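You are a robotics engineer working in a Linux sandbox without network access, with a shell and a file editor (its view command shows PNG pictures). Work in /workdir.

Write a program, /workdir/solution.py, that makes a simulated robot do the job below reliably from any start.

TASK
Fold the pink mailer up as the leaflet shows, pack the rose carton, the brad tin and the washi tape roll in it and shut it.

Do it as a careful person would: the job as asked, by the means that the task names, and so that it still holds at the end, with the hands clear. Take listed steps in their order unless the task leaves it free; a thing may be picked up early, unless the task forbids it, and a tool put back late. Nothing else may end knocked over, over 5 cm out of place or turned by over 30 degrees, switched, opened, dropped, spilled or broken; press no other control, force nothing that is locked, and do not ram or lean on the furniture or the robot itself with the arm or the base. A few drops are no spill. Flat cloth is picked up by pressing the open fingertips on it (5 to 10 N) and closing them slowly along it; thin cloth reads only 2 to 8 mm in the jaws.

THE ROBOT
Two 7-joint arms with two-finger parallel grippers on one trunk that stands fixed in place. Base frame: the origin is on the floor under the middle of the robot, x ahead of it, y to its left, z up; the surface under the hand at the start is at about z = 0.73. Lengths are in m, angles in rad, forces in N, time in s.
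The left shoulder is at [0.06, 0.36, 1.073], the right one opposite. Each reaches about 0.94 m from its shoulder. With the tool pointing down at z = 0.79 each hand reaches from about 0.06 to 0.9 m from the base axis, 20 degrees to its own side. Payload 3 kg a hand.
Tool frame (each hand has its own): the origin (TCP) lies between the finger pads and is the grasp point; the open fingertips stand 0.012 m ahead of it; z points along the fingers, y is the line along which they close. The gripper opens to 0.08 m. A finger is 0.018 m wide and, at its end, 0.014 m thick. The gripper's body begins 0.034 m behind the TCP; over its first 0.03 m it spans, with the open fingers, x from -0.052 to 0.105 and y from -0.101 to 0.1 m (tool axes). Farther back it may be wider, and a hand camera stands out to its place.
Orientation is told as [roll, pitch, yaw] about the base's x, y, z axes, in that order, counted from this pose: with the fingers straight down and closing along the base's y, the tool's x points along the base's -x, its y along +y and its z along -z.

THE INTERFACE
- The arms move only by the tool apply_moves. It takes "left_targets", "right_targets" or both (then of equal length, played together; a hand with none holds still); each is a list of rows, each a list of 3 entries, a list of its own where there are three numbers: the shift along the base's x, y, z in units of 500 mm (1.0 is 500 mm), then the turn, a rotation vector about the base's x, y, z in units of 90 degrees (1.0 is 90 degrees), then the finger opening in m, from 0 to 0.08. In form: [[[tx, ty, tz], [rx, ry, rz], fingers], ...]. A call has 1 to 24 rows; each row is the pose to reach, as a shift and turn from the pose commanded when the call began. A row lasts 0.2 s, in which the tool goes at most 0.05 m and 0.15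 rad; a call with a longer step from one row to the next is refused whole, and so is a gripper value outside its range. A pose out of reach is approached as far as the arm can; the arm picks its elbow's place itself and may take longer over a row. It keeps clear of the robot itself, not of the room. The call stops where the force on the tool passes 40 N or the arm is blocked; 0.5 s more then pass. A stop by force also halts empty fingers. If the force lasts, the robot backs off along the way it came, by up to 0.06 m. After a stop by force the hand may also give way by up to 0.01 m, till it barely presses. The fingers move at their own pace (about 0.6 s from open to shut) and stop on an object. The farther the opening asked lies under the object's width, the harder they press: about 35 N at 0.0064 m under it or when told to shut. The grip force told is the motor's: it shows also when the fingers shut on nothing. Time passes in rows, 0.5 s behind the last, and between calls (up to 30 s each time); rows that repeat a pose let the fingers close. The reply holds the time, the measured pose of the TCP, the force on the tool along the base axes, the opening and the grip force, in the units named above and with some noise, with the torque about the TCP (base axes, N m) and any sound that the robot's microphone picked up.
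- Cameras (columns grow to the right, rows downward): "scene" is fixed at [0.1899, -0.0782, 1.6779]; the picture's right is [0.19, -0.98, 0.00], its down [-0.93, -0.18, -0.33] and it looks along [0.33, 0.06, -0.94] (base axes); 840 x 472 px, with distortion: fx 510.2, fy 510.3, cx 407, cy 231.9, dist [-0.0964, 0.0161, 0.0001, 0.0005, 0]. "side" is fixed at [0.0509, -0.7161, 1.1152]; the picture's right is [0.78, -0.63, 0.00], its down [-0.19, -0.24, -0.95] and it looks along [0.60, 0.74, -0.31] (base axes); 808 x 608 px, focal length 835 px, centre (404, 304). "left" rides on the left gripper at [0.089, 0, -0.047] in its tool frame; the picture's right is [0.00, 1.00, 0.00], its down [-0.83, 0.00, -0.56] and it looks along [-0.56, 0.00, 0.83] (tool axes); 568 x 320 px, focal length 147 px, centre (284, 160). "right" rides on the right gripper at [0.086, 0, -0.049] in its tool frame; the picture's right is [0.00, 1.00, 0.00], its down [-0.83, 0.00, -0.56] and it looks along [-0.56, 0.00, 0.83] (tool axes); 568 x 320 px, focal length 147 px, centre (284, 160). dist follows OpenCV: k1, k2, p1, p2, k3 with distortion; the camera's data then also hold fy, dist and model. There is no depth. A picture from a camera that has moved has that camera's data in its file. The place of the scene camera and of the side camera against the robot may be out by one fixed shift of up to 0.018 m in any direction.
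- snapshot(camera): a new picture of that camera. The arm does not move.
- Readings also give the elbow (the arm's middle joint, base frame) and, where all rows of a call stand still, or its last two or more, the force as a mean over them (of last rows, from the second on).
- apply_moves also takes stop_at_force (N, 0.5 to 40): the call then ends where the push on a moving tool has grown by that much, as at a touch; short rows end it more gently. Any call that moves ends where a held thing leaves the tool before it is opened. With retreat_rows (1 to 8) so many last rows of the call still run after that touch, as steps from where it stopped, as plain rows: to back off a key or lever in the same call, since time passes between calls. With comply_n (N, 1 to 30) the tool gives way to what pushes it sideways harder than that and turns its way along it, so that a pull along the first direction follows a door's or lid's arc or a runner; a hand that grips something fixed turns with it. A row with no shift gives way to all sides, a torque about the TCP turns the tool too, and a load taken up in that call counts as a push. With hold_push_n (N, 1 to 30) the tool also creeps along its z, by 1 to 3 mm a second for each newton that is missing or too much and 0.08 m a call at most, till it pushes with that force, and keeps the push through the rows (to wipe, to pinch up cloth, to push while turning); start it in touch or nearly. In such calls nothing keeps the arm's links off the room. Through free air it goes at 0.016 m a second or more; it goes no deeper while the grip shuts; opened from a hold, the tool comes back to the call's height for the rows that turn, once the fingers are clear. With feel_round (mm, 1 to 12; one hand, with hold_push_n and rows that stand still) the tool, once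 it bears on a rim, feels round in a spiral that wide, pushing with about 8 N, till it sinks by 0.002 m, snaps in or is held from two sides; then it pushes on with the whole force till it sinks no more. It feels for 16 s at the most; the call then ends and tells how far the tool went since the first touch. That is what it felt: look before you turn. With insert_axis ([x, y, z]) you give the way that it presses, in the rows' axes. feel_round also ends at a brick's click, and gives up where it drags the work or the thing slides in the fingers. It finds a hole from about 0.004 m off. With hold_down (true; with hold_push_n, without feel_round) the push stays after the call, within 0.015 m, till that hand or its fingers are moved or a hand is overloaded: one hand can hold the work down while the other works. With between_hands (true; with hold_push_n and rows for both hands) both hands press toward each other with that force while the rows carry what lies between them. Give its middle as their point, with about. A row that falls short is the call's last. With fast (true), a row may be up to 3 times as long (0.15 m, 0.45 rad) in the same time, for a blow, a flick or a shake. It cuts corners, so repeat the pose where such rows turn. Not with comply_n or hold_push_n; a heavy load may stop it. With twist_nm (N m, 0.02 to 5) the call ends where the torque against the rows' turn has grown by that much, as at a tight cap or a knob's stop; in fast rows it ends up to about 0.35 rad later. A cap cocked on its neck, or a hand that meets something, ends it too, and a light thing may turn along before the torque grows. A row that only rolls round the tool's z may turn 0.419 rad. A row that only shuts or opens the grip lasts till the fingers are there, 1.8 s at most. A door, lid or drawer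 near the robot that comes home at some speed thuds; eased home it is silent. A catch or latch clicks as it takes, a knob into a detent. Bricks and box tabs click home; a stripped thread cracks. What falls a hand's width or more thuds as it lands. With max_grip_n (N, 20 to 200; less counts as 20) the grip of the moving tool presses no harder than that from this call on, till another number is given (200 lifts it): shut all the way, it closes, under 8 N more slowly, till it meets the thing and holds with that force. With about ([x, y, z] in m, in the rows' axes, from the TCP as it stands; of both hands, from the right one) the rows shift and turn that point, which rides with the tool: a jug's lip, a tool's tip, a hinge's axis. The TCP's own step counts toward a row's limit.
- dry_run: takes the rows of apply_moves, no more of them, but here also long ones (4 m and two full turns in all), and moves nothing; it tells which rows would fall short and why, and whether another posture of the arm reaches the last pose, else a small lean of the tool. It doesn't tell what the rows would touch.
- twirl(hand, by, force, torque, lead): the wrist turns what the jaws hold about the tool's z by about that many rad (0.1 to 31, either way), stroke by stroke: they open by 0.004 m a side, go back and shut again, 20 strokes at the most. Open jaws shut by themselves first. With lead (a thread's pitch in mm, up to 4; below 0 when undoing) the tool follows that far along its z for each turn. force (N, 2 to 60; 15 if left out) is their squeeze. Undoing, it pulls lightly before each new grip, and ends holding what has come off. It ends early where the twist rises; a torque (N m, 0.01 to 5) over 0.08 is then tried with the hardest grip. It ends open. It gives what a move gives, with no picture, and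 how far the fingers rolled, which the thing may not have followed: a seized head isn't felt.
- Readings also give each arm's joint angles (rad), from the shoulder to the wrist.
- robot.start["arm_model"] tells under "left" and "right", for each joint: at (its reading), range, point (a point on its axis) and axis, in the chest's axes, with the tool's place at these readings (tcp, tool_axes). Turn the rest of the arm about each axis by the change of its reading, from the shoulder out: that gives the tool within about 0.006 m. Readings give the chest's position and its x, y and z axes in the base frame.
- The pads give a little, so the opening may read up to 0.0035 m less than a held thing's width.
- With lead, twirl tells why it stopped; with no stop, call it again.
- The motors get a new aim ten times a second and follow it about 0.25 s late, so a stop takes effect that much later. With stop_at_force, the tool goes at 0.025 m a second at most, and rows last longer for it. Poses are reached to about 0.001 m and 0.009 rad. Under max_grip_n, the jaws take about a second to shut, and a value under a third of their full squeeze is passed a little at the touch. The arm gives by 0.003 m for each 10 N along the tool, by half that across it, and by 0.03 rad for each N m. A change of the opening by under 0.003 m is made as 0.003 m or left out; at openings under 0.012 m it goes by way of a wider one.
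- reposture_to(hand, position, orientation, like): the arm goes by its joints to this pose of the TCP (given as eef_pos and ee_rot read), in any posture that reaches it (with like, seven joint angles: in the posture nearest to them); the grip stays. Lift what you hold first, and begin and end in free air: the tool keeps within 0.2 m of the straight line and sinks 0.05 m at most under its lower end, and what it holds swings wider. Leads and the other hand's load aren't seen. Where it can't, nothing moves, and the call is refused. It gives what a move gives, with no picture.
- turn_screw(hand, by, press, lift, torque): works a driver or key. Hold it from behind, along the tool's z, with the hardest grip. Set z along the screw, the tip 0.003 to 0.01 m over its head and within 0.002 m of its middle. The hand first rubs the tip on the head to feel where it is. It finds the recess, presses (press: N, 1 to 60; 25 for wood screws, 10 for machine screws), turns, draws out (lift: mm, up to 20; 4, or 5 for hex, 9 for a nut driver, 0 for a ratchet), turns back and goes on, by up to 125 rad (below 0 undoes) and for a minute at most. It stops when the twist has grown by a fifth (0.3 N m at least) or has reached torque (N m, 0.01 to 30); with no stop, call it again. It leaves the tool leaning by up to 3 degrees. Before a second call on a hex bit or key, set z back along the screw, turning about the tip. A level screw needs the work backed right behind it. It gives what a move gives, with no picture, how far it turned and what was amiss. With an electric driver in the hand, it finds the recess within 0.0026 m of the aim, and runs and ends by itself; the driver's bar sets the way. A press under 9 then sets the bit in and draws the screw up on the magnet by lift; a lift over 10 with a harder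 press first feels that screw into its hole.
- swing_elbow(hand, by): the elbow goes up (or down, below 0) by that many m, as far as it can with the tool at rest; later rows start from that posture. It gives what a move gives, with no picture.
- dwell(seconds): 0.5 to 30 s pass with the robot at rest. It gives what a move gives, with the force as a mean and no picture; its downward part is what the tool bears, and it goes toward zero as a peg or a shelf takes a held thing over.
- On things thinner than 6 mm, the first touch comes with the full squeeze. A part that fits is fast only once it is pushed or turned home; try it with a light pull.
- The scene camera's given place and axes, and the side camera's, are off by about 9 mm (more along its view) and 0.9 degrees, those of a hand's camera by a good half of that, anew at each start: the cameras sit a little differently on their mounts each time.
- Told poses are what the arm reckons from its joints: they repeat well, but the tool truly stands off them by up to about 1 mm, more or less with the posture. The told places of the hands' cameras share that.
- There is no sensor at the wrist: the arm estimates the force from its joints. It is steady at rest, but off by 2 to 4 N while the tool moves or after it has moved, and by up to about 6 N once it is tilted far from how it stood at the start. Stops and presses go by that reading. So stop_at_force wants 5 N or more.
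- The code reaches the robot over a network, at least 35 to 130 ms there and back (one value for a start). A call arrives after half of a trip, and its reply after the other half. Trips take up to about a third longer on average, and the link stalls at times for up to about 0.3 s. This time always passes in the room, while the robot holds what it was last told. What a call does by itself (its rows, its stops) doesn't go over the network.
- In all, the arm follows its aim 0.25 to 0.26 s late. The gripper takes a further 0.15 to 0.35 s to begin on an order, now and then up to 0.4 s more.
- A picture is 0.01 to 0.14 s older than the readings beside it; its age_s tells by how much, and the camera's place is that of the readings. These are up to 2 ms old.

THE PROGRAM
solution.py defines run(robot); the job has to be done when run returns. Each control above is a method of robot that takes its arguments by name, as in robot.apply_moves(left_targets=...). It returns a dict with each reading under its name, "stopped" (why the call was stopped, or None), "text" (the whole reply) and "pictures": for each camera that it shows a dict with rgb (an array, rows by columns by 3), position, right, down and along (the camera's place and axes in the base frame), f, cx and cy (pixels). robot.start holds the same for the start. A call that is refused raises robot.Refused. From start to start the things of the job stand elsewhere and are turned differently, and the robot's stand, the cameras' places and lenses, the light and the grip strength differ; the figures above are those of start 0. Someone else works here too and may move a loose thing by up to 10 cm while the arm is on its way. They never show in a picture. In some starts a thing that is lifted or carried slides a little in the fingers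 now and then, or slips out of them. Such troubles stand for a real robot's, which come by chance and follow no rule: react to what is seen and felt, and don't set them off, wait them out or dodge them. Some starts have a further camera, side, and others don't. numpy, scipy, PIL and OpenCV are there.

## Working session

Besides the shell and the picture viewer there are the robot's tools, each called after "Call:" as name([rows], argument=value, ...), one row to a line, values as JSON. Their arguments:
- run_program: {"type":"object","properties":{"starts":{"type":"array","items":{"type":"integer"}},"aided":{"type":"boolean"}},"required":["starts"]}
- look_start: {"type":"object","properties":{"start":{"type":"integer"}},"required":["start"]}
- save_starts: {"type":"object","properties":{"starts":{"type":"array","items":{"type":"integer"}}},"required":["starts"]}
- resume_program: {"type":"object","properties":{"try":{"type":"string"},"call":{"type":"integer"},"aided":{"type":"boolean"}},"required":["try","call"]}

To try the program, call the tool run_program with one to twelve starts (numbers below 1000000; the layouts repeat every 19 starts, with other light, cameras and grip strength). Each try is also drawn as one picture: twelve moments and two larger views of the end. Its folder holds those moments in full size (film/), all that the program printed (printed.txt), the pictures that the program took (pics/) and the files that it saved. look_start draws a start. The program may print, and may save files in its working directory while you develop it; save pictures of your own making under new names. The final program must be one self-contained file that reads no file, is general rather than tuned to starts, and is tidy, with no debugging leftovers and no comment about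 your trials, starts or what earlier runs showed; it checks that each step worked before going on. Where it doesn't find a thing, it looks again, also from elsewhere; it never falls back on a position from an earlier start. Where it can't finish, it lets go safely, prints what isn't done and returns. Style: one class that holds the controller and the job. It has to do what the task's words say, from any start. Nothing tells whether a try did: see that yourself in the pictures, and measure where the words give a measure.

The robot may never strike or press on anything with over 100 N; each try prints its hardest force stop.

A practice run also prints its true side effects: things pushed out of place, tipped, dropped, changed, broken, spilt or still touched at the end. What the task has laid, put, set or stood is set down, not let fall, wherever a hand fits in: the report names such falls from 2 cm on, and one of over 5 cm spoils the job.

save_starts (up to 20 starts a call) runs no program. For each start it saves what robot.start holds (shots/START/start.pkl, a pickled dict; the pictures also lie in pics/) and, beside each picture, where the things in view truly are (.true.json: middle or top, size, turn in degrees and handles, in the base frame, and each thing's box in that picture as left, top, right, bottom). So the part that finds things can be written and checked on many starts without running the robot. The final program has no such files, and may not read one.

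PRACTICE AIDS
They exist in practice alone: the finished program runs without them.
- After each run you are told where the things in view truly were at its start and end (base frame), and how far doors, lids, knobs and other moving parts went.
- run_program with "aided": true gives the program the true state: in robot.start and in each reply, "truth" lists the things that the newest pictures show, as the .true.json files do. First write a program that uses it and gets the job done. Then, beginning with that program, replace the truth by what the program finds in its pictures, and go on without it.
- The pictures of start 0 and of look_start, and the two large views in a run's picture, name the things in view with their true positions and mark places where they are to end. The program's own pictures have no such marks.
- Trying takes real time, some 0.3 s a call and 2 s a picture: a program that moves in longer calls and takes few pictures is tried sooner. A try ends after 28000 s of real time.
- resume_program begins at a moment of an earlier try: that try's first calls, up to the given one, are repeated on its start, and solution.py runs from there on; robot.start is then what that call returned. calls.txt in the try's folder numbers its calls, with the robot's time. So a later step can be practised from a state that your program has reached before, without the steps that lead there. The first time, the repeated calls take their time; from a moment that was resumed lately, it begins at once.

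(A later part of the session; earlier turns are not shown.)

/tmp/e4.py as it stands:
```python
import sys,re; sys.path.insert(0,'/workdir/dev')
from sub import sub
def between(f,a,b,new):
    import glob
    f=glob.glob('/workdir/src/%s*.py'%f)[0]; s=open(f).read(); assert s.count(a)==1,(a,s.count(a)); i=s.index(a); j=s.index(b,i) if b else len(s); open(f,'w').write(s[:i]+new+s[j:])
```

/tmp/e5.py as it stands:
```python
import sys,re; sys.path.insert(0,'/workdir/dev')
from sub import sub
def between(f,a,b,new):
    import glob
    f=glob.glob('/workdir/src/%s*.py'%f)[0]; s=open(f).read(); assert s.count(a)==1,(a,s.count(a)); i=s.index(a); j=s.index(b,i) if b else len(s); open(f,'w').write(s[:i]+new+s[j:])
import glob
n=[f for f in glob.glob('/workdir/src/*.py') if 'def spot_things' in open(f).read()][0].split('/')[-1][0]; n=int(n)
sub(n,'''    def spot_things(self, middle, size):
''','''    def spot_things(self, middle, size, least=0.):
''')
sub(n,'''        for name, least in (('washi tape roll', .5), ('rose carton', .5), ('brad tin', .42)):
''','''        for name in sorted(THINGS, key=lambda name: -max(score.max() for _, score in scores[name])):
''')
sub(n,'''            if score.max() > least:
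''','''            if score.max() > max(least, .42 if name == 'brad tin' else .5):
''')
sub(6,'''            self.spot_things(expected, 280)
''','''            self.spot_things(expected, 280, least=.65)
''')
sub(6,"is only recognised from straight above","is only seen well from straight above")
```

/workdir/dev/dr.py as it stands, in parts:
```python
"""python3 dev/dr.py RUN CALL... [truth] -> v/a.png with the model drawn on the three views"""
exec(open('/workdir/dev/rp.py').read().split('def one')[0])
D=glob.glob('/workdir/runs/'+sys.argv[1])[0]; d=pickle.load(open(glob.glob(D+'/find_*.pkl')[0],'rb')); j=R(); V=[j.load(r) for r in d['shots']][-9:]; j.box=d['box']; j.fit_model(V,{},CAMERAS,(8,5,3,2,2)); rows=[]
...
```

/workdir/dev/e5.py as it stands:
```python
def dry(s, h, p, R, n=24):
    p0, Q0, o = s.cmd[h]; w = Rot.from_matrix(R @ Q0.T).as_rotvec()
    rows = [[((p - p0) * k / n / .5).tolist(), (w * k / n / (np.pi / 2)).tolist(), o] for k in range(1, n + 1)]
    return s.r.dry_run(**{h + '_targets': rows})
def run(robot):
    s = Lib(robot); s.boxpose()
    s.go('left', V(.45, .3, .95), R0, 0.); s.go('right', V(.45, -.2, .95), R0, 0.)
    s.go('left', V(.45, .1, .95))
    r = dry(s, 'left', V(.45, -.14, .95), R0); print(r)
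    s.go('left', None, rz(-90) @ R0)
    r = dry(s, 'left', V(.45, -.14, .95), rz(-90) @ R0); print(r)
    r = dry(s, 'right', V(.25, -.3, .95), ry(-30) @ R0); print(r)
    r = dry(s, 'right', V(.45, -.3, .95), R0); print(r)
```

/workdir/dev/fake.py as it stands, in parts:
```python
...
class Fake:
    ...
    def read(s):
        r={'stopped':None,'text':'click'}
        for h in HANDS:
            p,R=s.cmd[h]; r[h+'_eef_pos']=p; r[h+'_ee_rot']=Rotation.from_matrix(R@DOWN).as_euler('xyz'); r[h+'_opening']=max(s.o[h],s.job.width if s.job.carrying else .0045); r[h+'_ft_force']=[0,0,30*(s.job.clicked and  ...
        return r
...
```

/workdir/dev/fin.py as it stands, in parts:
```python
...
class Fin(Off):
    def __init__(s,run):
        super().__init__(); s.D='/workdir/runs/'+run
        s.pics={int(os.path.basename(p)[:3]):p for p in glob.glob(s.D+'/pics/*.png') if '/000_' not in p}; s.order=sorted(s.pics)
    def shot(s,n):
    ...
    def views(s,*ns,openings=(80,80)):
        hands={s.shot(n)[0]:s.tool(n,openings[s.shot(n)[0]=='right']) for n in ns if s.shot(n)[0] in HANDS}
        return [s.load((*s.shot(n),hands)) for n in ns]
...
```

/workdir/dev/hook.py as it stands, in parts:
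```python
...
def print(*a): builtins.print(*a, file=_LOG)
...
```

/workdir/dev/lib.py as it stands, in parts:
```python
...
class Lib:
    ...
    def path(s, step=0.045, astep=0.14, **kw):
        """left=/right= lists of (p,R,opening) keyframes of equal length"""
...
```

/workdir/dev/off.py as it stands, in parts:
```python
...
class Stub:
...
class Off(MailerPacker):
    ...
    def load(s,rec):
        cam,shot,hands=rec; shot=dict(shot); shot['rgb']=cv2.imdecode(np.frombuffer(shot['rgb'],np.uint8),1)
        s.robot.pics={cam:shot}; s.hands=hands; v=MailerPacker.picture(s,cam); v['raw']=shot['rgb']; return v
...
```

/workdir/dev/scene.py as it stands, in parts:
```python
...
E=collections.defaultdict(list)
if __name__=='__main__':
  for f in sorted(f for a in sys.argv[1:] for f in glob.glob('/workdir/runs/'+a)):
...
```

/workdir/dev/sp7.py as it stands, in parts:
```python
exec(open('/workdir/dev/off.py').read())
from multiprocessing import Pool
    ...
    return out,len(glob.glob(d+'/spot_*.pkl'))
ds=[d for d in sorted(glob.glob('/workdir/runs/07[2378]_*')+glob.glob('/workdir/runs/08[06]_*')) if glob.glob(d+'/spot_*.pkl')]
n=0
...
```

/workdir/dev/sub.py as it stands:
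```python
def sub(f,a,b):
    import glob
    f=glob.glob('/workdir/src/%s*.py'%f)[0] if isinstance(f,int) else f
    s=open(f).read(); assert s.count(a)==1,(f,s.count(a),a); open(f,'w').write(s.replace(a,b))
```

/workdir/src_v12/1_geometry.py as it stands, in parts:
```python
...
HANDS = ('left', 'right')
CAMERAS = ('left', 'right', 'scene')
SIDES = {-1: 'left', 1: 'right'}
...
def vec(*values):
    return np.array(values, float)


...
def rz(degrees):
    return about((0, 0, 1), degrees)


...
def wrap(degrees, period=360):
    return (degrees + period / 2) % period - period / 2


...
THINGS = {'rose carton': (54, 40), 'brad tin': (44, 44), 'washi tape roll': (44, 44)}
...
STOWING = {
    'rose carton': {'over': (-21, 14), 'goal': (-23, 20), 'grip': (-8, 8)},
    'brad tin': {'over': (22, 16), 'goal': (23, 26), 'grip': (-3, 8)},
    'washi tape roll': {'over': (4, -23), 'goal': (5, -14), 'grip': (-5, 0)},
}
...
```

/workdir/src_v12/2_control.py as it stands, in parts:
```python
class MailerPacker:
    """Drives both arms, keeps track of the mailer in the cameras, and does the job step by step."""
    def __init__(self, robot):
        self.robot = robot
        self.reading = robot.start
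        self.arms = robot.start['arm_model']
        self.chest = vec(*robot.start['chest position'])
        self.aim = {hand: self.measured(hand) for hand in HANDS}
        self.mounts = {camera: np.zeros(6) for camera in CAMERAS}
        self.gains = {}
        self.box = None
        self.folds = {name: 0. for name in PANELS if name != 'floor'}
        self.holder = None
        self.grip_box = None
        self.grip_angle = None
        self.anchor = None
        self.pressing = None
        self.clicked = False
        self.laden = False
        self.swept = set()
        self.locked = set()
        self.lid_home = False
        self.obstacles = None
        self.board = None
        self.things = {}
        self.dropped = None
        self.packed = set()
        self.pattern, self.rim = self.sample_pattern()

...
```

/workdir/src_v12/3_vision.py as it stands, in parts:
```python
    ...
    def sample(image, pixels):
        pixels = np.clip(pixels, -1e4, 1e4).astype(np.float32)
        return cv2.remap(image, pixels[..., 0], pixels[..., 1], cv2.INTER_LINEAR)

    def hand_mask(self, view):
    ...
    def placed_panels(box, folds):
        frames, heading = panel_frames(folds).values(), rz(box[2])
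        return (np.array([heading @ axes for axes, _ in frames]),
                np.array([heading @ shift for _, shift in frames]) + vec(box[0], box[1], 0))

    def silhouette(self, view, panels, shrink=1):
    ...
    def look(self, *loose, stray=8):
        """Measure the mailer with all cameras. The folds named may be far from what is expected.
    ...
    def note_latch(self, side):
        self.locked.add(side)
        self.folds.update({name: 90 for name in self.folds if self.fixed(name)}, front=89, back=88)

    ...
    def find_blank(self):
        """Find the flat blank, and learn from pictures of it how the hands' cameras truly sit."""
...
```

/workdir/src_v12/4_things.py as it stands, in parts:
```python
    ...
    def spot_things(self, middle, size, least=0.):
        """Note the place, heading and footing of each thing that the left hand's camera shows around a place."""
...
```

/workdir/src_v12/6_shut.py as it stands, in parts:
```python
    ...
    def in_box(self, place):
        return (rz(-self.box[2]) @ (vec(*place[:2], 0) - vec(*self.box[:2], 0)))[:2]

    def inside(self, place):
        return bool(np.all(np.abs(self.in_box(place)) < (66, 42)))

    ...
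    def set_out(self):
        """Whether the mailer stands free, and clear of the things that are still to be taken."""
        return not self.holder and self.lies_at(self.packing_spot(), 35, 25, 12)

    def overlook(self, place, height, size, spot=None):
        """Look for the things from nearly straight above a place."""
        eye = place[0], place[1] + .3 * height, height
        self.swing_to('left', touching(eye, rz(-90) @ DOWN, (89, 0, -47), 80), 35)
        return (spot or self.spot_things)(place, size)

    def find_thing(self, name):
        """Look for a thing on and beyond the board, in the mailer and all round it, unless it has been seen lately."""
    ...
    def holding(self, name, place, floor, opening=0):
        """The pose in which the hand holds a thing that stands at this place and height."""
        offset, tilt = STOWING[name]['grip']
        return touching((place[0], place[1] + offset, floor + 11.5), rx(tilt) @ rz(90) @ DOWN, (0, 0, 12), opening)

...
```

View /tmp/m.png

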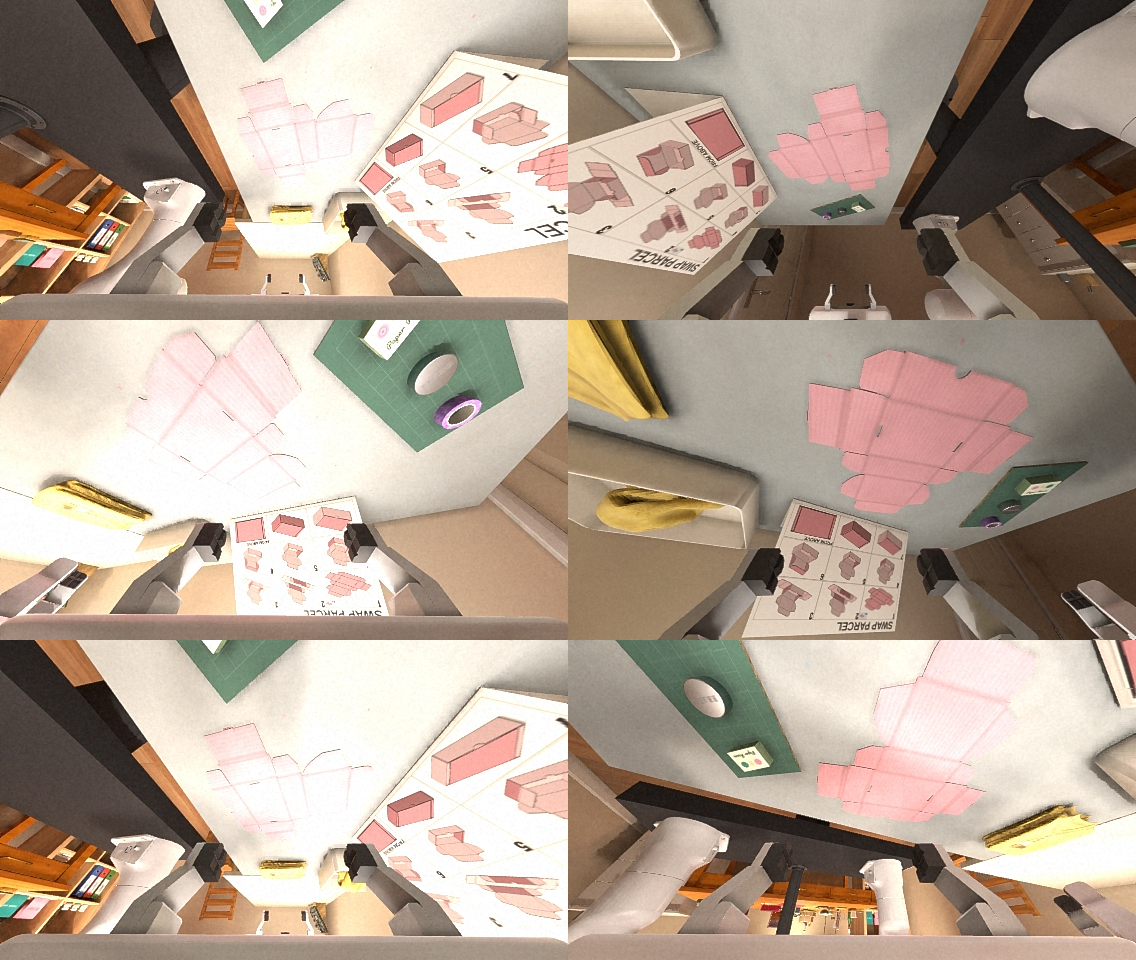

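```bash
cd /workdir; cat > dev/rp.py <<'E'
"""replay find_blank from the saved pictures of a run"""
import sys,os; sys.path.insert(0,'/workdir/dev')
exec(open('/workdir/dev/off.py').read())
CAMT={'left':vec(89,0,-47),'right':vec(86,0,-49)}
CAMA=np.array([[0,1,0],[-.83,0,-.56],[-.56,0,.83]]); CAMA=CAMA/np.linalg.norm(CAMA,axis=1,keepdims=True)
def shot(f):
    s=json.load(open(f[:-4]+'.json')); s['rgb']=cv2.imread(f)[...,::-1].copy(); return s
def hand_of(cam,s,opening=80):
    A=np.array([s['right'],s['down'],s['along']]); axes=A.T@CAMA
    return (vec(*s['position'])-vec(0,0,.73))*1000-axes@CAMT[cam],axes,opening
class Rp(MailerPacker):
    def __init__(s,d):
        super().__init__(Stub()); s.files=[f for f in sorted(glob.glob(d+'/pics/*.png')) if not os.path.basename(f).startswith('000')]; s.i=0; s.views=[]; s.shares=[]
    def move(s,*a,**k): pass
    def swing_to(s,*a,**k): pass
    def measured(s,h): return s.hands[h] if getattr(s,'hands',None) else super().measured(h)
    def at(s,i):
        f=s.files[i]; cam=f.split('_')[-1][:-4]; s.hands={}
        for h in HANDS:
            near=[k for k in range(len(s.files)) if s.files[k].endswith(h+'.png')]
            k=min(near,key=lambda k:abs(k-i+(.4 if h=='left' else -.4))); s.hands[h]=hand_of(h,shot(s.files[k]))
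        s.robot.pics={cam:shot(f)}; v=MailerPacker.picture(s,cam); v['raw']=s.robot.pics[cam]['rgb']; return v
    def picture(s,camera):
        assert s.files[s.i].endswith(camera+'.png'),(s.files[s.i],camera)
        v=s.at(s.i); s.i+=1; s.views.append(v); return v
    def fit_model(s,*a,**k):
        r=super().fit_model(*a,**k); s.shares.append(round(float(r),2)); return r
if __name__=='__main__':
    from multiprocessing import Pool
    def one(d):
        cv2.setNumThreads(1); j=Rp(d)
        try: j.find_blank(); ok='ok'
        except Exception as e: ok=repr(e)[:40]
        gl={h:round(float(np.mean([ (v['raw'][...,1][j.silhouette(v,j.placed_panels(j.box,j.folds))>0]>232).mean() for v in j.views[:9] if v['camera']==h])),2) if j.box is not None else None for h in CAMERAS}
        return '%s %s shares %s box %s glare %s mountL %s board %s'%(d[-12:],ok,j.shares,j.box,gl,j.mounts['left'],j.board)
    with Pool(os.cpu_count()) as p:
        for r in p.imap(one,[d for g in sys.argv[1:] for d in sorted(glob.glob('/workdir/runs/'+g))]): print(r,flush=True)
E
nproc; time python3 dev/rp.py '087_*' '085_*' | tee /tmp/rp_v12.txt
```

```text
2
087_start197 ok shares [0.97] box [ 542.2 -197.   -73.8] glare {'left': 0.0, 'right': 0.0, 'scene': 0.06} mountL [-0.   1.  -1.1 -0.2  0.1  0.4] board [642.9 187.5]
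087_start198 ok shares [0.96] box [ 420.5 -229.3  -38.9] glare {'left': 0.0, 'right': 0.0, 'scene': 0.0} mountL [ 0.2  3.  -6.7 -0.   0.3 -0.4] board [486.3 122.6]
087_start199 ok shares [0.97] box [ 524.1 -247.4 -114. ] glare {'left': 0.0, 'right': 0.0, 'scene': 0.0} mountL [ 0.1 -1.7  9.9  0.2 -0.2  0.6] board [544.5 107.2]
087_start200 ok shares [0.97] box [334.3 -61.7 -78.3] glare {'left': 0.0, 'right': 0.0, 'scene': 0.0} mountL [ 0.3 -0.5 -2.4  0.4  0.2  0.4] board [470.5 290. ]
087_start201 ok shares [0.94] box [ 485.8 -184.3 -205.6] glare {'left': 0.0, 'right': 0.0, 'scene': 0.0} mountL [ 1.   4.4  1.4  0.1  0.  -0.2] board [456.8 131.6]
087_start202 ok shares [0.97] box [ 420.6 -174.5 -113.7] glare {'left': 0.0, 'right': 0.0, 'scene': 0.0} mountL [ 4.7 -2.7 -6.2  0.5 -0.1 -0.1] board [487.5 186.3]
087_start203 ok shares [0.96] box [ 475.   -59.1 -172.9] glare {'left': 0.0, 'right': 0.0, 'scene': 0.0} mountL [-1.5 -1.7 -6.1  0.   0.1  0.2] board [475.3 313.3]
087_start204 ok shares [0.97] box [ 479.4 -140.2  -40.2] glare {'left': 0.0, 'right': 0.0, 'scene': 0.0} mountL [ 0.9 -4.2 -2.4  0.2 -0.   0.2] board [510.1 239.1]
087_start205 ok shares [0.96] box [ 501.  -247.9 -101.6] glare {'left': 0.0, 'right': 0.0, 'scene': 0.0} mountL [ 6.9  1.7 -1.3 -0.4  0.1 -0.3] board [612.5 104.9]
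087_start206 ok shares [0.97] box [370.7 -12.2 -90.9] glare {'left': 0.0, 'right': 0.0, 'scene': 0.0} mountL [ 2.4  4.8 -6.9 -0.4 -0.1  0.1] board [496.7 290.1]
087_start207 ok shares [0.97] box [ 426.5  -81.9 -173.1] glare {'left': 0.0, 'right': 0.0, 'scene': 0.0} mountL [-7.7 -0.5 -5.8 -0.2  0.5 -0.5] board [489.5 256.2]
087_start215 RuntimeError('the flat mailer was not fo shares [0.61, 0.64, 0.71, 0.73] box [ 464.1 -128.4  -76.8] glare {'left': 0.71, 'right': 0.0, 'scene': 0.0} mountL [0.2 4.5 2.2 0.5 0.3 0. ] board None
085_start184 ok shares [0.97] box [ 475.   -59.7 -173.3] glare {'left': 0.0, 'right': 0.0, 'scene': 0.0} mountL [ 6.6 -0.3 -5.5  0.   0.  -0.7] board [473.2 312.6]
085_start185 ok shares [0.97] box [ 479.4 -139.9  -39.9] glare {'left': 0.0, 'right': 0.0, 'scene': 0.0} mountL [ -1.9   1.3 -12.5  -0.1   0.1   0.6] board [507.7 230.7]
085_start186 ok shares [0.97] box [ 500.  -247.7 -101.3] glare {'left': 0.0, 'right': 0.0, 'scene': 0.0} mountL [-6.2 -7.  -1.9  0.2  0.4  0.5] board [596.7 109.3]
085_start187 ok shares [0.96] box [371.3 -11.5 -91.1] glare {'left': 0.0, 'right': 0.0, 'scene': 0.0} mountL [ 3.2  0.7 -8.6 -0.1  0.2 -0.4] board [493.4 295.2]
085_start188 ok shares [0.97] box [ 426.4  -82.  -173.2] glare {'left': 0.0, 'right': 0.0, 'scene': 0.0} mountL [-1.8 -2.4 -6.2  0.1  0.4 -0.3] board [486.5 253.6]
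085_start189 ok shares [0.96] box [ 526.3 -192.2  -74.1] glare {'left': 0.0, 'right': 0.0, 'scene': 0.0} mountL [-4.1 -2.  -1.2  0.1  0.  -0.4] board [558.9 138.9]
085_start190 ok shares [0.97] box [ 451.4 -185.3 -122.9] glare {'left': 0.0, 'right': 0.0, 'scene': 0.0} mountL [-3.6 -4.3  7.9 -0.1  0.4 -0.1] board [570.4 142.4]
085_start191 ok shares [0.97] box [ 561.2 -198.9  -61.1] glare {'left': 0.0, 'right': 0.0, 'scene': 0.0} mountL [-0.9  6.1 -5.1 -0.1  0.5  0.3] board [675.7 195.9]
085_start192 ok shares [0.95] box [393.9 -12.  -97. ] glare {'left': 0.05, 'right': 0.0, 'scene': 0.15} mountL [-0.8 -1.3  2.4  0.9  0.   0.5] board [489.8 261.1]
085_start193 ok shares [0.96] box [ 376.3 -173.2  -69.3] glare {'left': 0.0, 'right': 0.0, 'scene': 0.0} mountL [ 2.8 -7.6  9.1 -0.4  0.   0.5] board [536.5 133.7]
085_start194 ok shares [0.97] box [ 572.1 -228.9 -227.3] glare {'left': 0.0, 'right': 0.0, 'scene': 0.0} mountL [ 4.2  3.6  7.   0.2  0.2 -0.2] board [691.4 126. ]
085_start196 ok shares [0.97] box [ 463.7 -129.7  -76.5] glare {'left': 0.0, 'right': 0.0, 'scene': 0.09} mountL [-2.1  2.5 -8.8  0.3 -0.4 -0. ] board [510.1 218.8]
real	0m21.171s
user	0m40.714s
sys	0m0.532s
```

```bash
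cd /workdir; sed -n 80,192p src/2_*.py; cat runs/087_start197/printed.txt; cat runs/087_start198/printed.txt; ls runs/087_start197; python3 - <<'E'
import json,glob
for f in sorted(glob.glob('/workdir/runs/087_start197/pics/*_left.json'))[-36:]:
    print(f[-14:],json.load(open(f))['position'])
E
```

```text
            self.clicked |= 'click' in self.reading['text']
            stopped = self.reading['stopped']
            if not stopped:
                rows = rows[len(batch):]
                if any(np.linalg.norm(self.measured(hand)[0] - self.aim[hand][0]) > leeway for hand in batch[0]):
                    raise RuntimeError('an arm fell short of its aim')
                continue
            wanted = dict(self.aim)
            self.relax(*HANDS)
            row = re.search(r'row (\d+)', stopped)
            rest = rows[int(row.group(1)) - 1 if row else len(batch) - 1:]
            # Card that slides out from between the pads ends a call, and so does a jolt to a hand that bears down.
            slid = 'left the tool' in stopped and not self.laden
            jolted = f'({self.pressing} hand): the force' in stopped and all(
                hand != self.pressing and np.linalg.norm(self.aim[hand][0] - rest[0][hand][0]) < 8 for hand in rest[0])
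            resumed += 1 if slid else 3
            if not (slid or jolted) or resumed > 10:
                raise RuntimeError(stopped)
            if jolted:
                self.bear_down(self.pressing, self.aim[self.pressing][2])
            hands = [hand for hand in HANDS if hand != self.pressing]
            rows = self.plan_rows({hand: [r.get(hand, wanted[hand]) for r in rest] for hand in hands}, step, turn_step)

    def go(self, hand, poses, side=1, **options):
        """Take one hand through poses in the box frame."""
        self.move({hand: [self.world(pose, side) for pose in poses]}, **options)

    def lift(self, hand, height, **options):
        self.move({hand: [shifted(self.aim[hand], z=height)]}, **options)

    def creep(self, hand, step, wanted, count):
        """Repeat a small step till the hand reads this force against it. Tells whether it does."""
        against = -step / np.linalg.norm(step)
        for _ in range(count):
            if self.force(hand) @ against < wanted:
                self.move({hand: [shifted(self.aim[hand], *step)]})
        return self.force(hand) @ against >= wanted

    def lower(self, hand, pose):
        """Go down gently to a world pose, and tell how far above it something stopped the hand."""
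        with suppress(RuntimeError):
            self.move({hand: [pose]}, step=5, stop_at_force=8)
        return self.aim[hand][0][2] - pose[0][2]

    def press_down(self, hand, wanted, reach, step=1.):
        return self.creep(hand, vec(0, 0, -step), wanted, int(reach / step))

    def bear_down(self, hand, opening):
        """Let a hand push down by itself, and keep that push while the other hand works."""
        self.pressing = hand
        self.move({hand: jaws(self.aim[hand], opening) * 7}, hold_push_n=14, hold_down=True)

    def arm_at(self, hand, joints):
        """The TCP, the tool's axes, and a point and the axis of each joint, at these joint angles."""
        model = self.arms[hand]
        turn, shift, points, axes = np.eye(3), self.chest.copy(), [], []
        for point, axis, angle in zip(np.array(model['point']), np.array(model['axis']), joints - model['at']):
            axis = axis / np.linalg.norm(axis)
            points.append(turn @ point + shift)
            axes.append(turn @ axis)
            joint = about(axis, np.degrees(angle))
            shift, turn = shift + turn @ (point - joint @ point), turn @ joint
        tool = Rotation.from_matrix(np.transpose(model['tool_axes'])).as_matrix()
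        return turn @ model['tcp'] + shift, turn @ tool, np.array(points), np.array(axes)

    def elbow_swing(self, hand, joints):
        """How far the elbow is swung outward from above the line from shoulder to wrist."""
        points = self.arm_at(hand, joints)[2]
        line = (points[5] - points[0]) / np.linalg.norm(points[5] - points[0])
        up = vec(0, 0, 1) - line * line[2]
        out = np.cross(up, line) * (1 if hand == 'left' else -1)
        return np.degrees(np.arctan2((points[3] - points[0]) @ out, (points[3] - points[0]) @ up))

    def joints_for(self, hand, place, axes, swing):
        """Joint angles for a TCP pose in the base frame, with the elbow swung out, found from a plain posture."""
        joints = vec(.1, .4, 0, 2.2, 0, .6, 0)
        first_place, first_axes = self.arm_at(hand, joints)[:2]
        first_swing, turn = self.elbow_swing(hand, joints), turn_between(first_axes, axes)
        for share in np.arange(1, 9) / 8:
            goal_place = first_place + share * (place - first_place)
            goal_axes = Rotation.from_rotvec(share * turn).as_matrix() @ first_axes
            goal_swing = first_swing + min(1, 2 * share) * (swing - first_swing)
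            for _ in range(25):
                tcp, tool, points, hinges = self.arm_at(hand, joints)
                now = self.elbow_swing(hand, joints)
                error = np.r_[goal_place - tcp, .3 * turn_between(tool, goal_axes), .003 * (goal_swing - now)]
                if np.linalg.norm(error) < (3e-4 if share == 1 else 5e-3):
                    break
                slope = [30 * (self.elbow_swing(hand, joints + 1e-4 * unit) - now) for unit in np.eye(7)[:4]]
                jacobian = np.vstack([np.cross(hinges, tcp - points).T, .3 * hinges.T, slope + [0, 0, 0]])
                change = jacobian.T @ np.linalg.solve(jacobian @ jacobian.T + 1e-4 * np.eye(7), error)
                joints = joints + change * min(1, .3 / np.abs(change).max())
        middle = np.mean(self.arms[hand]['range'][6])
        joints[6] = middle + wrap(joints[6] - middle, 2 * np.pi)
        return joints

    def swing_to(self, hand, pose, swing=45):
        """Go through free air to a world pose, with the elbow out so that the forearms keep apart."""
        place = pose[0] / 1000 + vec(0, 0, TABLE_HEIGHT)
        try:
            self.reading = self.robot.reposture_to(
                hand=hand, position=place.tolist(),
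                orientation=Rotation.from_matrix(pose[1] @ DOWN).as_euler('xyz').tolist(),
                like=self.joints_for(hand, place, pose[1], swing).tolist())
        except self.robot.Refused:
            self.move({hand: [pose]}, step=30)
            return
        self.relax(hand)
        if self.reading['stopped']:
            self.relax(*HANDS)
            raise RuntimeError(self.reading['stopped'])
        self.move({hand: [pose]})

While trying to pack the washi tape roll: the washi tape roll did not get down into the box
While trying to pack the washi tape roll: the washi tape roll did not get down into the box
While trying to pack the washi tape roll: the washi tape roll did not get down into the box
The mailer is folded, packed and shut.
While trying to raise the back wall: stopped in row 9 (left hand): the force on the tool passed its limit at 40 N (the readings are from after the stop); the commanded pose is now the measured one
While trying to pack the washi tape roll: the washi tape roll did not get down into the box
While trying to pack the washi tape roll: the washi tape roll did not get down into the box
While trying to pack the washi tape roll: stopped in row 16 (left hand): the held thing left the tool; the commanded pose is now the measured one
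While trying to pack the washi tape roll: the washi tape roll did not get down into the box
While trying to pack the washi tape roll: the washi tape roll did not get down into the box
While trying to pack the washi tape roll: the washi tape roll did not get down into the box
Not done: could not pack the washi tape roll
calls.txt
film
film.png
pics
printed.txt
solution.py
/309_left.json [0.4419, 0.0937, 0.7767]
/320_left.json [0.5057, 0.1202, 0.894]
/363_left.json [0.4961, 0.2072, 0.9587]
/368_left.json [0.4961, 0.2072, 0.9587]
/376_left.json [0.4901, 0.144, 0.9589]
/410_left.json [0.4916, 0.1446, 0.9583]
/415_left.json [0.4649, 0.1498, 0.9577]
/423_left.json [0.6438, 0.2696, 1.0322]
/427_left.json [0.6412, 0.3406, 0.8505]
/434_left.json [0.3766, -0.0999, 0.867]
/447_left.json [0.4627, -0.0535, 0.9615]
/448_left.json [0.4627, -0.0535, 0.9615]
/454_left.json [0.5444, 0.2039, 0.8507]
/461_left.json [0.3901, -0.138, 0.8672]
/471_left.json [0.4694, -0.0512, 0.9622]
/472_left.json [0.4694, -0.0512, 0.9622]
/478_left.json [0.6134, 0.1369, 0.8629]
/485_left.json [0.357, -0.1194, 0.8801]
/503_left.json [0.4714, 0.1531, 0.9584]
/512_left.json [0.6435, 0.2685, 1.0317]
/516_left.json [0.6143, 0.1381, 0.8628]
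/523_left.json [0.3571, -0.1197, 0.8799]
/541_left.json [0.4708, 0.153, 0.958]
/550_left.json [0.6441, 0.2685, 1.0323]
/554_left.json [0.6141, 0.1377, 0.8636]
/561_left.json [0.3568, -0.1207, 0.8806]
/579_left.json [0.4708, 0.1523, 0.9584]
/588_left.json [0.6439, 0.2692, 1.0315]
/592_left.json [0.6142, 0.1387, 0.8638]
/599_left.json [0.3565, -0.1207, 0.8809]
/609_left.json [0.4696, -0.052, 0.9621]
/610_left.json [0.4696, -0.0521, 0.9621]
/644_left.json [0.4717, 0.1519, 0.9594]
/649_left.json [0.4707, -0.0313, 1.032]
/656_left.json [0.4557, 0.0674, 0.9432]
/688_left.json [0.4694, 0.1518, 0.9583]
```

```bash
cd /workdir; cmp solution.py /tmp/solution_v12_final.py && echo same; python3 - <<'E'
import cv2,numpy as np
d='runs/087_start197/pics/'
ims=[cv2.resize(cv2.imread(d+n+'_left.png')[:240,120:448],None,fx=1.5,fy=1.5,interpolation=cv2.INTER_CUBIC) for n in ('485','523','561','599','472','610')]
cv2.imwrite('/tmp/m.png',np.vstack([np.hstack(ims[i:i+3]) for i in (0,3)]))
E
sed -n '478,497p;594,606p' runs/087_start197/calls.txt | tr '\n' ';'
```

```text
same
478 696.4 s snapshot;479 701.7 s reposture_to;480 703.0 s apply_moves;481 703.8 s apply_moves;482 703.9 s snapshot;483 705.6 s apply_moves;484 707.0 s apply_moves;485 709.0 s apply_moves;486 713.2 s apply_moves;487 714.2 s apply_moves;488 716.2 s apply_moves;489 716.3 s snapshot;490 716.4 s snapshot;491 716.5 s snapshot;492 718.1 s apply_moves;493 719.6 s apply_moves;494 723.2 s apply_moves;495 726.6 s apply_moves;496 728.2 s apply_moves;497 730.6 s apply_moves;594 875.0 s apply_moves;595 879.9 s apply_moves;596 884.7 s apply_moves;597 887.9 s apply_moves;598 891.0 s apply_moves;599 895.8 s apply_moves;600 900.6 s apply_moves;601 903.8 s apply_moves;602 907.1 s apply_moves;603 910.5 s apply_moves;604 911.5 s apply_moves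;605 914.7 s reposture_to;606 916.0 s apply_moves;
```

View /tmp/m.png

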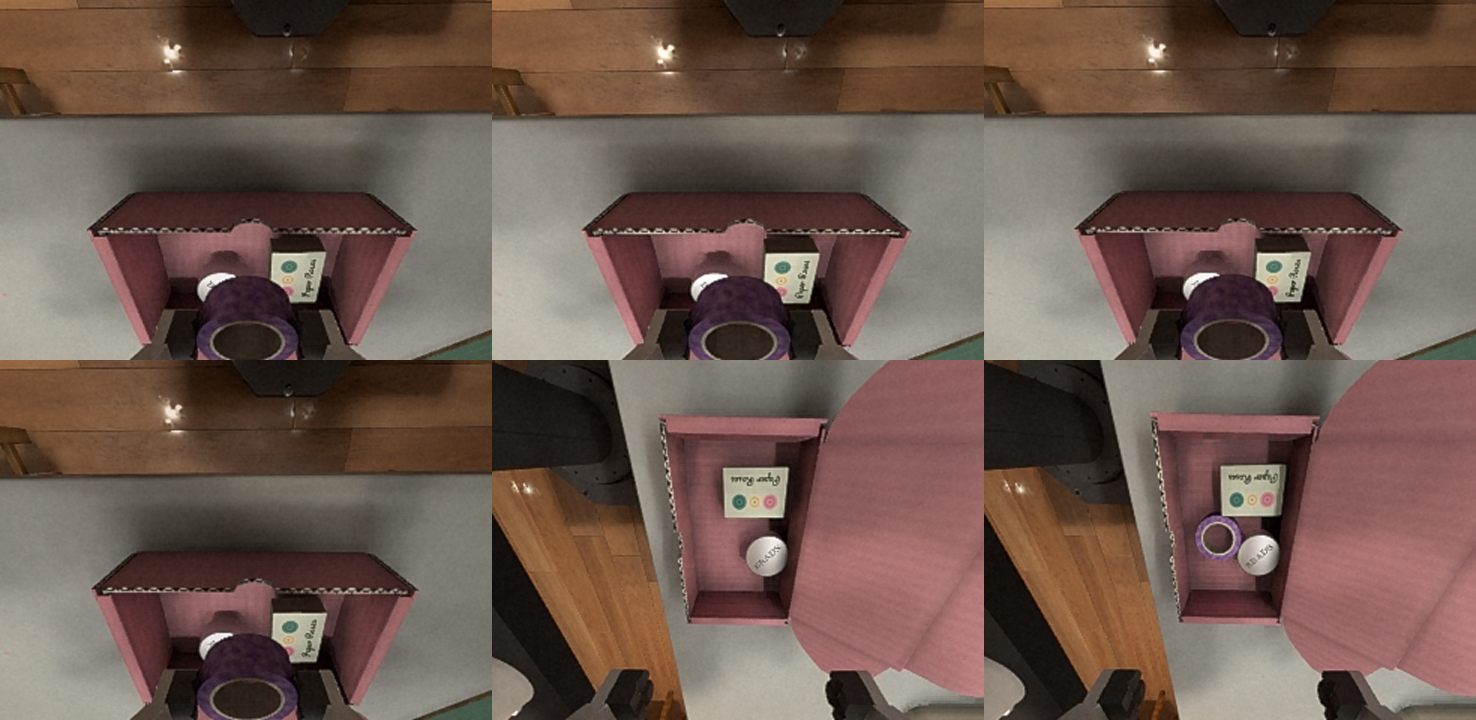

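```bash
cd /workdir; cat > dev/ct.py <<'E'
"""contents of the box as seen before the roll goes in"""
import sys; sys.argv,ARGS=sys.argv[:1],sys.argv[1:]
src=open('/workdir/dev/rp.py').read().split("if __name__")[0]; exec(src)
def one(d):
    cv2.setNumThreads(1); j=Rp(d)
    try: j.find_blank()
    except Exception as e: return d[-12:]+' no blank'
    P=[json.load(open(f[:-4]+'.json'))['position'] for f in j.files]; out=[]
    for i in range(len(j.files)-3):
        if j.files[i].endswith('left.png') and j.files[i+1].endswith('left.png') and abs(P[i][2]-.961)<.004 and np.linalg.norm(vec(*P[i])-P[i+1])<.001 and j.files[i+2].endswith('right.png'):
            j.folds={n:0. for n in j.folds}; j.locked=set(); j.note_latch(1); j.note_latch(-1); j.folds['lid']=-30
            j.box=vec(P[i][0]*1000,P[i][1]*1000-69,-90); j.i=i+1
            try: j.look('lid',stray=16)
            except Exception as e: out.append('?'); continue
            j.i=i; j.things={}; j.spot_things(j.box,200)
            out.append(' '.join('%s(%.0f,%.0f%s)'%(n[0],*j.in_box(p),',%.0f'%(wrap(p[2]-j.box[2]-90,180)) if n[0]=='r' else '') for n,p in sorted(j.things.items(),key=lambda t:list(THINGS).index(t[0])) if j.inside(p)))
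    return d[-12:]+'  '+' | '.join(out)
from multiprocessing import Pool
with Pool(2) as p:
    for r in p.imap(one,[d for g in ARGS for d in sorted(glob.glob('/workdir/runs/'+g))]): print(r,flush=True)
E
time python3 dev/ct.py '087_*' '085_*'
```

```text
087_start197  r(-35,12,1) | r(-36,12,1) b(22,28) | r(-37,16,1) b(22,28) w(6,-14)
087_start198  r(-33,-13,10) | r(-34,-13,10) b(23,28)
087_start199  r(-36,20,0) | r(-38,20,0) b(24,27) | r(-37,20,-0) b(24,28) w(6,-14)
087_start200  r(-38,19,0) | r(-38,19,0) b(23,26) | r(-38,19,0) b(23,26) w(5,-15)
087_start201  r(-36,21,0) | r(-37,22,0) b(24,29) | r(-36,21,0) b(24,29) w(7,-12)
087_start202  r(-39,22,-0) | r(-39,22,-0) b(23,28) | r(-39,22,-0) b(24,28) w(5,-12)
087_start203  r(-38,21,-0) | r(-37,21,-0) b(22,28) | r(-37,21,-0) b(22,28) w(5,-14)
087_start204  r(-37,19,1) | r(-37,19,1) b(23,28) | r(-37,19,1) b(24,28) w(6,-14)
087_start205  r(-37,20,-0) | r(-38,20,-0) b(22,29) | r(-38,20,-0) b(22,29) w(5,-12)
087_start206  r(-38,18,0) | r(-39,18,0) b(23,28) | r(-37,18,0) b(25,28) w(7,-13)
087_start207  r(-37,20,0) | r(-37,21,0) b(24,28) | r(-37,20,0) b(23,28) w(5,-13)
087_start215 no blank
085_start184  r(-37,18,-0) | r(-37,18,-0) b(24,28) | r(-37,20,-0) b(25,28) w(7,-13)
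085_start185  r(-37,20,-0) | r(-37,19,-0) b(23,27) | r(-38,19,-0) b(23,27) w(6,-16)
085_start186  r(-39,21,0) | r(-39,21,0) b(22,27) | r(-39,21,0) b(22,28) w(4,-13)
085_start187  r(-38,21,-0) | r(-38,21,-0) b(23,28) | r(-38,20,-0) b(23,29) w(5,-12)
085_start188  r(-37,20,1) | r(-36,20,1) b(23,29) | r(-36,20,1) b(23,29) w(5,-13)
085_start189  r(-36,21,-0) | r(-37,21,-0) b(23,28) | r(-37,21,-0) b(23,28) w(5,-13)
085_start190  r(-37,21,0) | r(-38,21,-0) b(23,29) | r(-38,21,-0) b(23,29) w(5,-13)
085_start191  r(-37,18,0) | r(-37,18,0) b(23,27) | r(-38,18,0) b(23,27) w(5,-13)
085_start192  r(-37,18,0) | r(-37,18,0) b(23,27) | r(-36,18,0) b(24,27) w(7,-14)
085_start193  r(-36,21,1) | r(-37,21,-0) b(23,28) | r(-37,21,-0) b(23,29) w(5,-11)
085_start194  r(-38,21,-0) | r(-38,20,-0) b(23,27) | r(-38,20,-0) b(24,27) w(6,-14)
085_start196  r(-38,18,0) | r(-38,18,0) b(23,27)
real	0m42.528s
user	1m21.526s
sys	0m1.038s
```

```bash
cd /workdir; cat /tmp/e4.py > /tmp/e5.py; cat >> /tmp/e5.py <<'E'
sub(3,'''with its camera's place, colour maps, and a mask of what the hands leave in view."""''','''with its camera's place, colour maps, and masks of glare and of what the hands leave open."""''')
sub(3,'''        view['open'] = self.hand_mask(view)
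''','''        view['open'], view['glare'] = self.hand_mask(view), np.float32(view['rgb'][..., 1] > 228)
''')
sub(3,'''        votes = [cv2.resize((2 * view['pink'] - 1) * view['open'], None, fx=.5, fy=.5, interpolation=cv2.INTER_AREA)
                 for view in views]
''','''        votes = [cv2.resize((2 * view['pink'] - 1) * view['open'] * (1 - .85 * view['glare']), None, fx=.5, fy=.5,
                            interpolation=cv2.INTER_AREA) for view in views]
''')
sub(3,'''        seen = (depth > 25) & (np.abs(sight[:, 2]) > .12)
''','''        glare = self.sample(view['glare'], (pixels - 4 * normal)[None])[0]
        seen = (depth > 25) & (np.abs(sight[:, 2]) > .12) & (glare < .5)
''')
sub(6,'''    def set_down(self, name, grasp):
''','''    def gap_to(self, name, points):
        """How far points in the box frame are from the side of a thing."""
        place, size = self.things[name], vec(*THINGS[name]) / 2
        local = (points - self.in_box(place)) @ rz(place[2] - self.box[2])[:2, :2]
        if size[0] == size[1]:
            return np.linalg.norm(local, axis=1) - size[0]
        return np.linalg.norm(np.maximum(np.abs(local) - size, 0), axis=1)

    def berth(self, name):
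        """Where a thing comes down in the box and where it is slid to, moved aside for what is seen in its way."""
        def clear_place(wish, margin):
            x, y = np.meshgrid(np.arange(-32, 33), np.arange(-23, 27))
            places = np.c_[x.ravel(), y.ravel()]
            overlap = sum(np.maximum(radius + margin - self.gap_to(other, places + offset), 0) ** 2
                          for other in others for offset, radius in parts)
            return places[np.argmin(overlap / 2 + np.linalg.norm(places - wish, axis=1))]

        plan, half = STOWING[name], THINGS[name][1] / 2
        parts = [((0, 0), half)] + [((side * (half + 7), plan['grip'][0]), 7) for side in SIDES]
        others = [other for other, place in self.things.items() if other != name and self.inside(place)]
        over = clear_place(plan['over'], 4)
        return over, clear_place(over - plan['over'] + plan['goal'], -1)

    def set_down(self, name, grasp):
''')
sub(6,'''        over, goal, expected = STOWING[name]['over'], STOWING[name]['goal'], self.box.copy()
''','''        (over, goal), expected = self.berth(name), self.box.copy()
''')
sub(6,'''np.linalg.norm(place - STOWING[name]['goal']) < 9''','''np.linalg.norm(place - self.berth(name)[1]) < 9''')
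sub(6,'''        self.find_thing(name)
        if self.set_out()''','''        if self.packed - set(self.things):
            self.overlook(self.box, 230, 200)
        self.find_thing(name)
        if self.set_out()''')
sub(6,'''[self.holding(name, STOWING[name]['goal'], 4.5)]''','''[self.holding(name, self.berth(name)[1], 4.5)]''')
E
python3 /tmp/e5.py; awk 'length>120{print FILENAME": "FNR}' src/*.py; python3 dev/rp.py '087_*' '085_start19[26]' > /tmp/rp_v13.txt; cut -c1-150 /tmp/rp_v13.txt
cat > /tmp/t.py <<'E'
exec(open('/workdir/dev/off.py').read())
j=Off(); j.box=vec(465,-60,-92)
def put(n,x,y,yaw=0): j.things[n]=vec(*(j.box[:2]+(rz(j.box[2])@vec(x,y,0))[:2]),j.box[2]+90+yaw,3)
print(j.berth('rose carton'))
for c in [(-37,20,0),(-36,18,0),(-39,22,0),(-35,20,0),(-36,12,1),(-36,5,0),(-33,-13,10),(-33,-13,-10),(-27,-13,0),(-27,20,0),(-45,0,45),(-40,20,90),(40,20,0),(40,-15,0)]:
    j.things={}; put('rose carton',*c); t=j.berth('brad tin'); put('brad tin',t[1][0],t[1][1]+2); print(c,t,j.berth('washi tape roll'))
E
python3 /tmp/t.py
```

```text
087_start197 ok shares [0.97] box [ 542.2 -197.   -73.8] glare {'left': 0.0, 'right': 0.0, 'scene': 0.06} mountL [-0.1  1.  -1.1 -0.2  0.1  0.4] board
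087_start198 ok shares [0.96] box [ 420.5 -229.3  -38.9] glare {'left': 0.0, 'right': 0.0, 'scene': 0.0} mountL [ 0.2  3.  -6.7 -0.   0.3 -0.4] board 
087_start199 ok shares [0.97] box [ 524.1 -247.4 -114. ] glare {'left': 0.0, 'right': 0.0, 'scene': 0.0} mountL [ 0.1 -1.7  9.9  0.2 -0.2  0.6] board 
087_start200 ok shares [0.97] box [334.3 -61.7 -78.3] glare {'left': 0.0, 'right': 0.0, 'scene': 0.0} mountL [ 0.3 -0.5 -2.4  0.4  0.2  0.4] board [47
087_start201 ok shares [0.95] box [ 485.8 -184.3 -205.6] glare {'left': 0.0, 'right': 0.0, 'scene': 0.0} mountL [ 1.   4.4  1.4  0.1  0.  -0.2] board 
087_start202 ok shares [0.97] box [ 420.6 -174.5 -113.7] glare {'left': 0.0, 'right': 0.0, 'scene': 0.0} mountL [ 4.7 -2.7 -6.2  0.5 -0.1 -0.1] board 
087_start203 ok shares [0.96] box [ 475.   -59.1 -172.9] glare {'left': 0.0, 'right': 0.0, 'scene': 0.0} mountL [-1.5 -1.7 -6.1  0.   0.1  0.2] board 
087_start204 ok shares [0.97] box [ 479.4 -140.2  -40.2] glare {'left': 0.0, 'right': 0.0, 'scene': 0.0} mountL [ 0.9 -4.2 -2.4  0.2 -0.   0.2] board 
087_start205 ok shares [0.96] box [ 501.  -247.9 -101.6] glare {'left': 0.0, 'right': 0.0, 'scene': 0.0} mountL [ 6.9  1.7 -1.3 -0.4  0.1 -0.3] board 
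087_start206 ok shares [0.97] box [370.7 -12.2 -90.9] glare {'left': 0.0, 'right': 0.0, 'scene': 0.0} mountL [ 2.4  4.8 -6.9 -0.4 -0.1  0.1] board [49
087_start207 ok shares [0.97] box [ 426.5  -81.9 -173.1] glare {'left': 0.0, 'right': 0.0, 'scene': 0.0} mountL [-7.7 -0.5 -5.8 -0.2  0.5 -0.5] board 
087_start215 ok shares [0.93] box [ 464.2 -128.   -76.8] glare {'left': 0.71, 'right': 0.0, 'scene': 0.0} mountL [-1.   3.9  2.2  0.5  0.4 -0.1] board
085_start192 ok shares [0.96] box [393.9 -12.  -97. ] glare {'left': 0.05, 'right': 0.0, 'scene': 0.15} mountL [-1.  -1.1  2.3  0.9 -0.   0.5] board [
085_start196 ok shares [0.97] box [ 463.7 -129.7  -76.5] glare {'left': 0.0, 'right': 0.0, 'scene': 0.1} mountL [-2.1  2.5 -8.8  0.3 -0.4 -0. ] board 
(array([-21,  14]), array([-23,  20]))
(-37, 20, 0) (array([22, 16]), array([23, 26])) (array([  4, -23]), array([  5, -14]))
(-36, 18, 0) (array([23, 16]), array([24, 26])) (array([  4, -23]), array([  5, -14]))
(-39, 22, 0) (array([22, 16]), array([23, 26])) (array([  4, -23]), array([  5, -14]))
(-35, 20, 0) (array([24, 16]), array([25, 26])) (array([  4, -23]), array([  5, -14]))
(-36, 12, 1) (array([23, 16]), array([24, 26])) (array([  8, -23]), array([  9, -15]))
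(-36, 5, 0) (array([23, 16]), array([24, 26])) (array([ 21, -23]), array([ 22, -14]))
(-33, -13, 10) (array([22, 16]), array([23, 26])) (array([ 29, -20]), array([ 31, -13]))
(-33, -13, -10) (array([25, 22]), array([26, 26])) (array([ 24, -23]), array([ 25, -14]))
(-27, -13, 0) (array([32, 16]), array([32, 26])) (array([ 32, -23]), array([ 32, -15]))
(-27, 20, 0) (array([32, 16]), array([32, 26])) (array([ 12, -23]), array([ 13, -14]))
(-45, 0, 45) (array([22, 16]), array([23, 26])) (array([  8, -23]), array([ 10, -15]))
(-40, 20, 90) (array([26, 16]), array([27, 26])) (array([  4, -23]), array([  5, -14]))
(40, 20, 0) (array([ -4, -14]), array([-3, -9])) (array([-32,  26]), array([-31,  26]))
(40, -15, 0) (array([-1, 26]), array([ 0, 26])) (array([-19, -23]), array([-18, -14]))
```

```bash
cd /workdir; python3 - <<'E'
import cv2,numpy as np,glob
for s in ('215','197','199','200','203','205','207'):
    f=sorted(glob.glob('/workdir/runs/087_start%s/pics/*_left.png'%s))[2]; im=cv2.imread(f)
    print(s,f[-12:],np.percentile(im[20:160,150:420,1],[25,50,75]))
E
sed -e 's/^def one(d):/_shot=shot\nG={}\ndef shot(f):\n    s=_shot(f)\n    if f.endswith("left.png"):\n        d=os.path.dirname(f)\n        if d not in G: G[d]=float(os.environ["LV"])\/np.percentile(cv2.imread(sorted(glob.glob(d+"\/*_left.png"))[2])[20:160,150:420,1],50)\n        s["rgb"]=np.clip(s["rgb"]*G[d],0,255).astype(np.uint8)\n    return s\ndef one(d):/' dev/ct.py > dev/ct2.py; time LV=238 python3 dev/ct2.py '087_start197' '087_start199' '087_start20*'
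```

```text
215 012_left.png [227. 243. 253.]
197 012_left.png [131. 139. 146.]
199 012_left.png [129. 141. 148.]
200 012_left.png [154. 168. 174.]
203 012_left.png [142. 148. 154.]
205 012_left.png [115. 126. 134.]
207 012_left.png [156. 165. 171.]
087_start197  r(-34,13,1) | r(-35,13,1) b(22,28) | r(-36,17,1) b(22,28) w(6,-13)
087_start199  r(-36,21,0) | r(-37,20,-0) b(25,28) | r(-36,20,-0) b(25,28) w(7,-13)
087_start200  r(-38,19,0) | r(-38,19,0) b(24,26) | r(-38,19,0) b(24,27) w(5,-15)
087_start201  r(-36,21,0) | r(-36,22,0) b(24,28) | r(-36,21,0) b(24,28) w(7,-12)
087_start202  r(-38,23,-0) | r(-38,23,-0) b(23,29) | r(-37,23,-0) b(25,29) w(6,-11)
087_start203  r(-37,20,0) | r(-37,20,-0) b(22,27) | r(-37,20,-0) b(23,27) w(6,-14)
087_start204  r(-36,19,0) | r(-36,19,0) b(24,27) | r(-36,18,1) b(24,28) w(7,-14)
087_start205  r(-38,20,-0) | r(-38,21,-1) b(22,29) | r(-38,20,-1) b(22,29) w(4,-12)
087_start206  r(-37,17,0) | r(-37,17,0) b(24,26) | r(-37,17,0) b(25,27) w(7,-14)
087_start207  r(-36,21,-0) | r(-36,21,-0) b(24,29) | r(-36,21,-0) b(24,29) w(6,-12)
real	0m20.904s
user	0m40.239s
sys	0m0.597s
```

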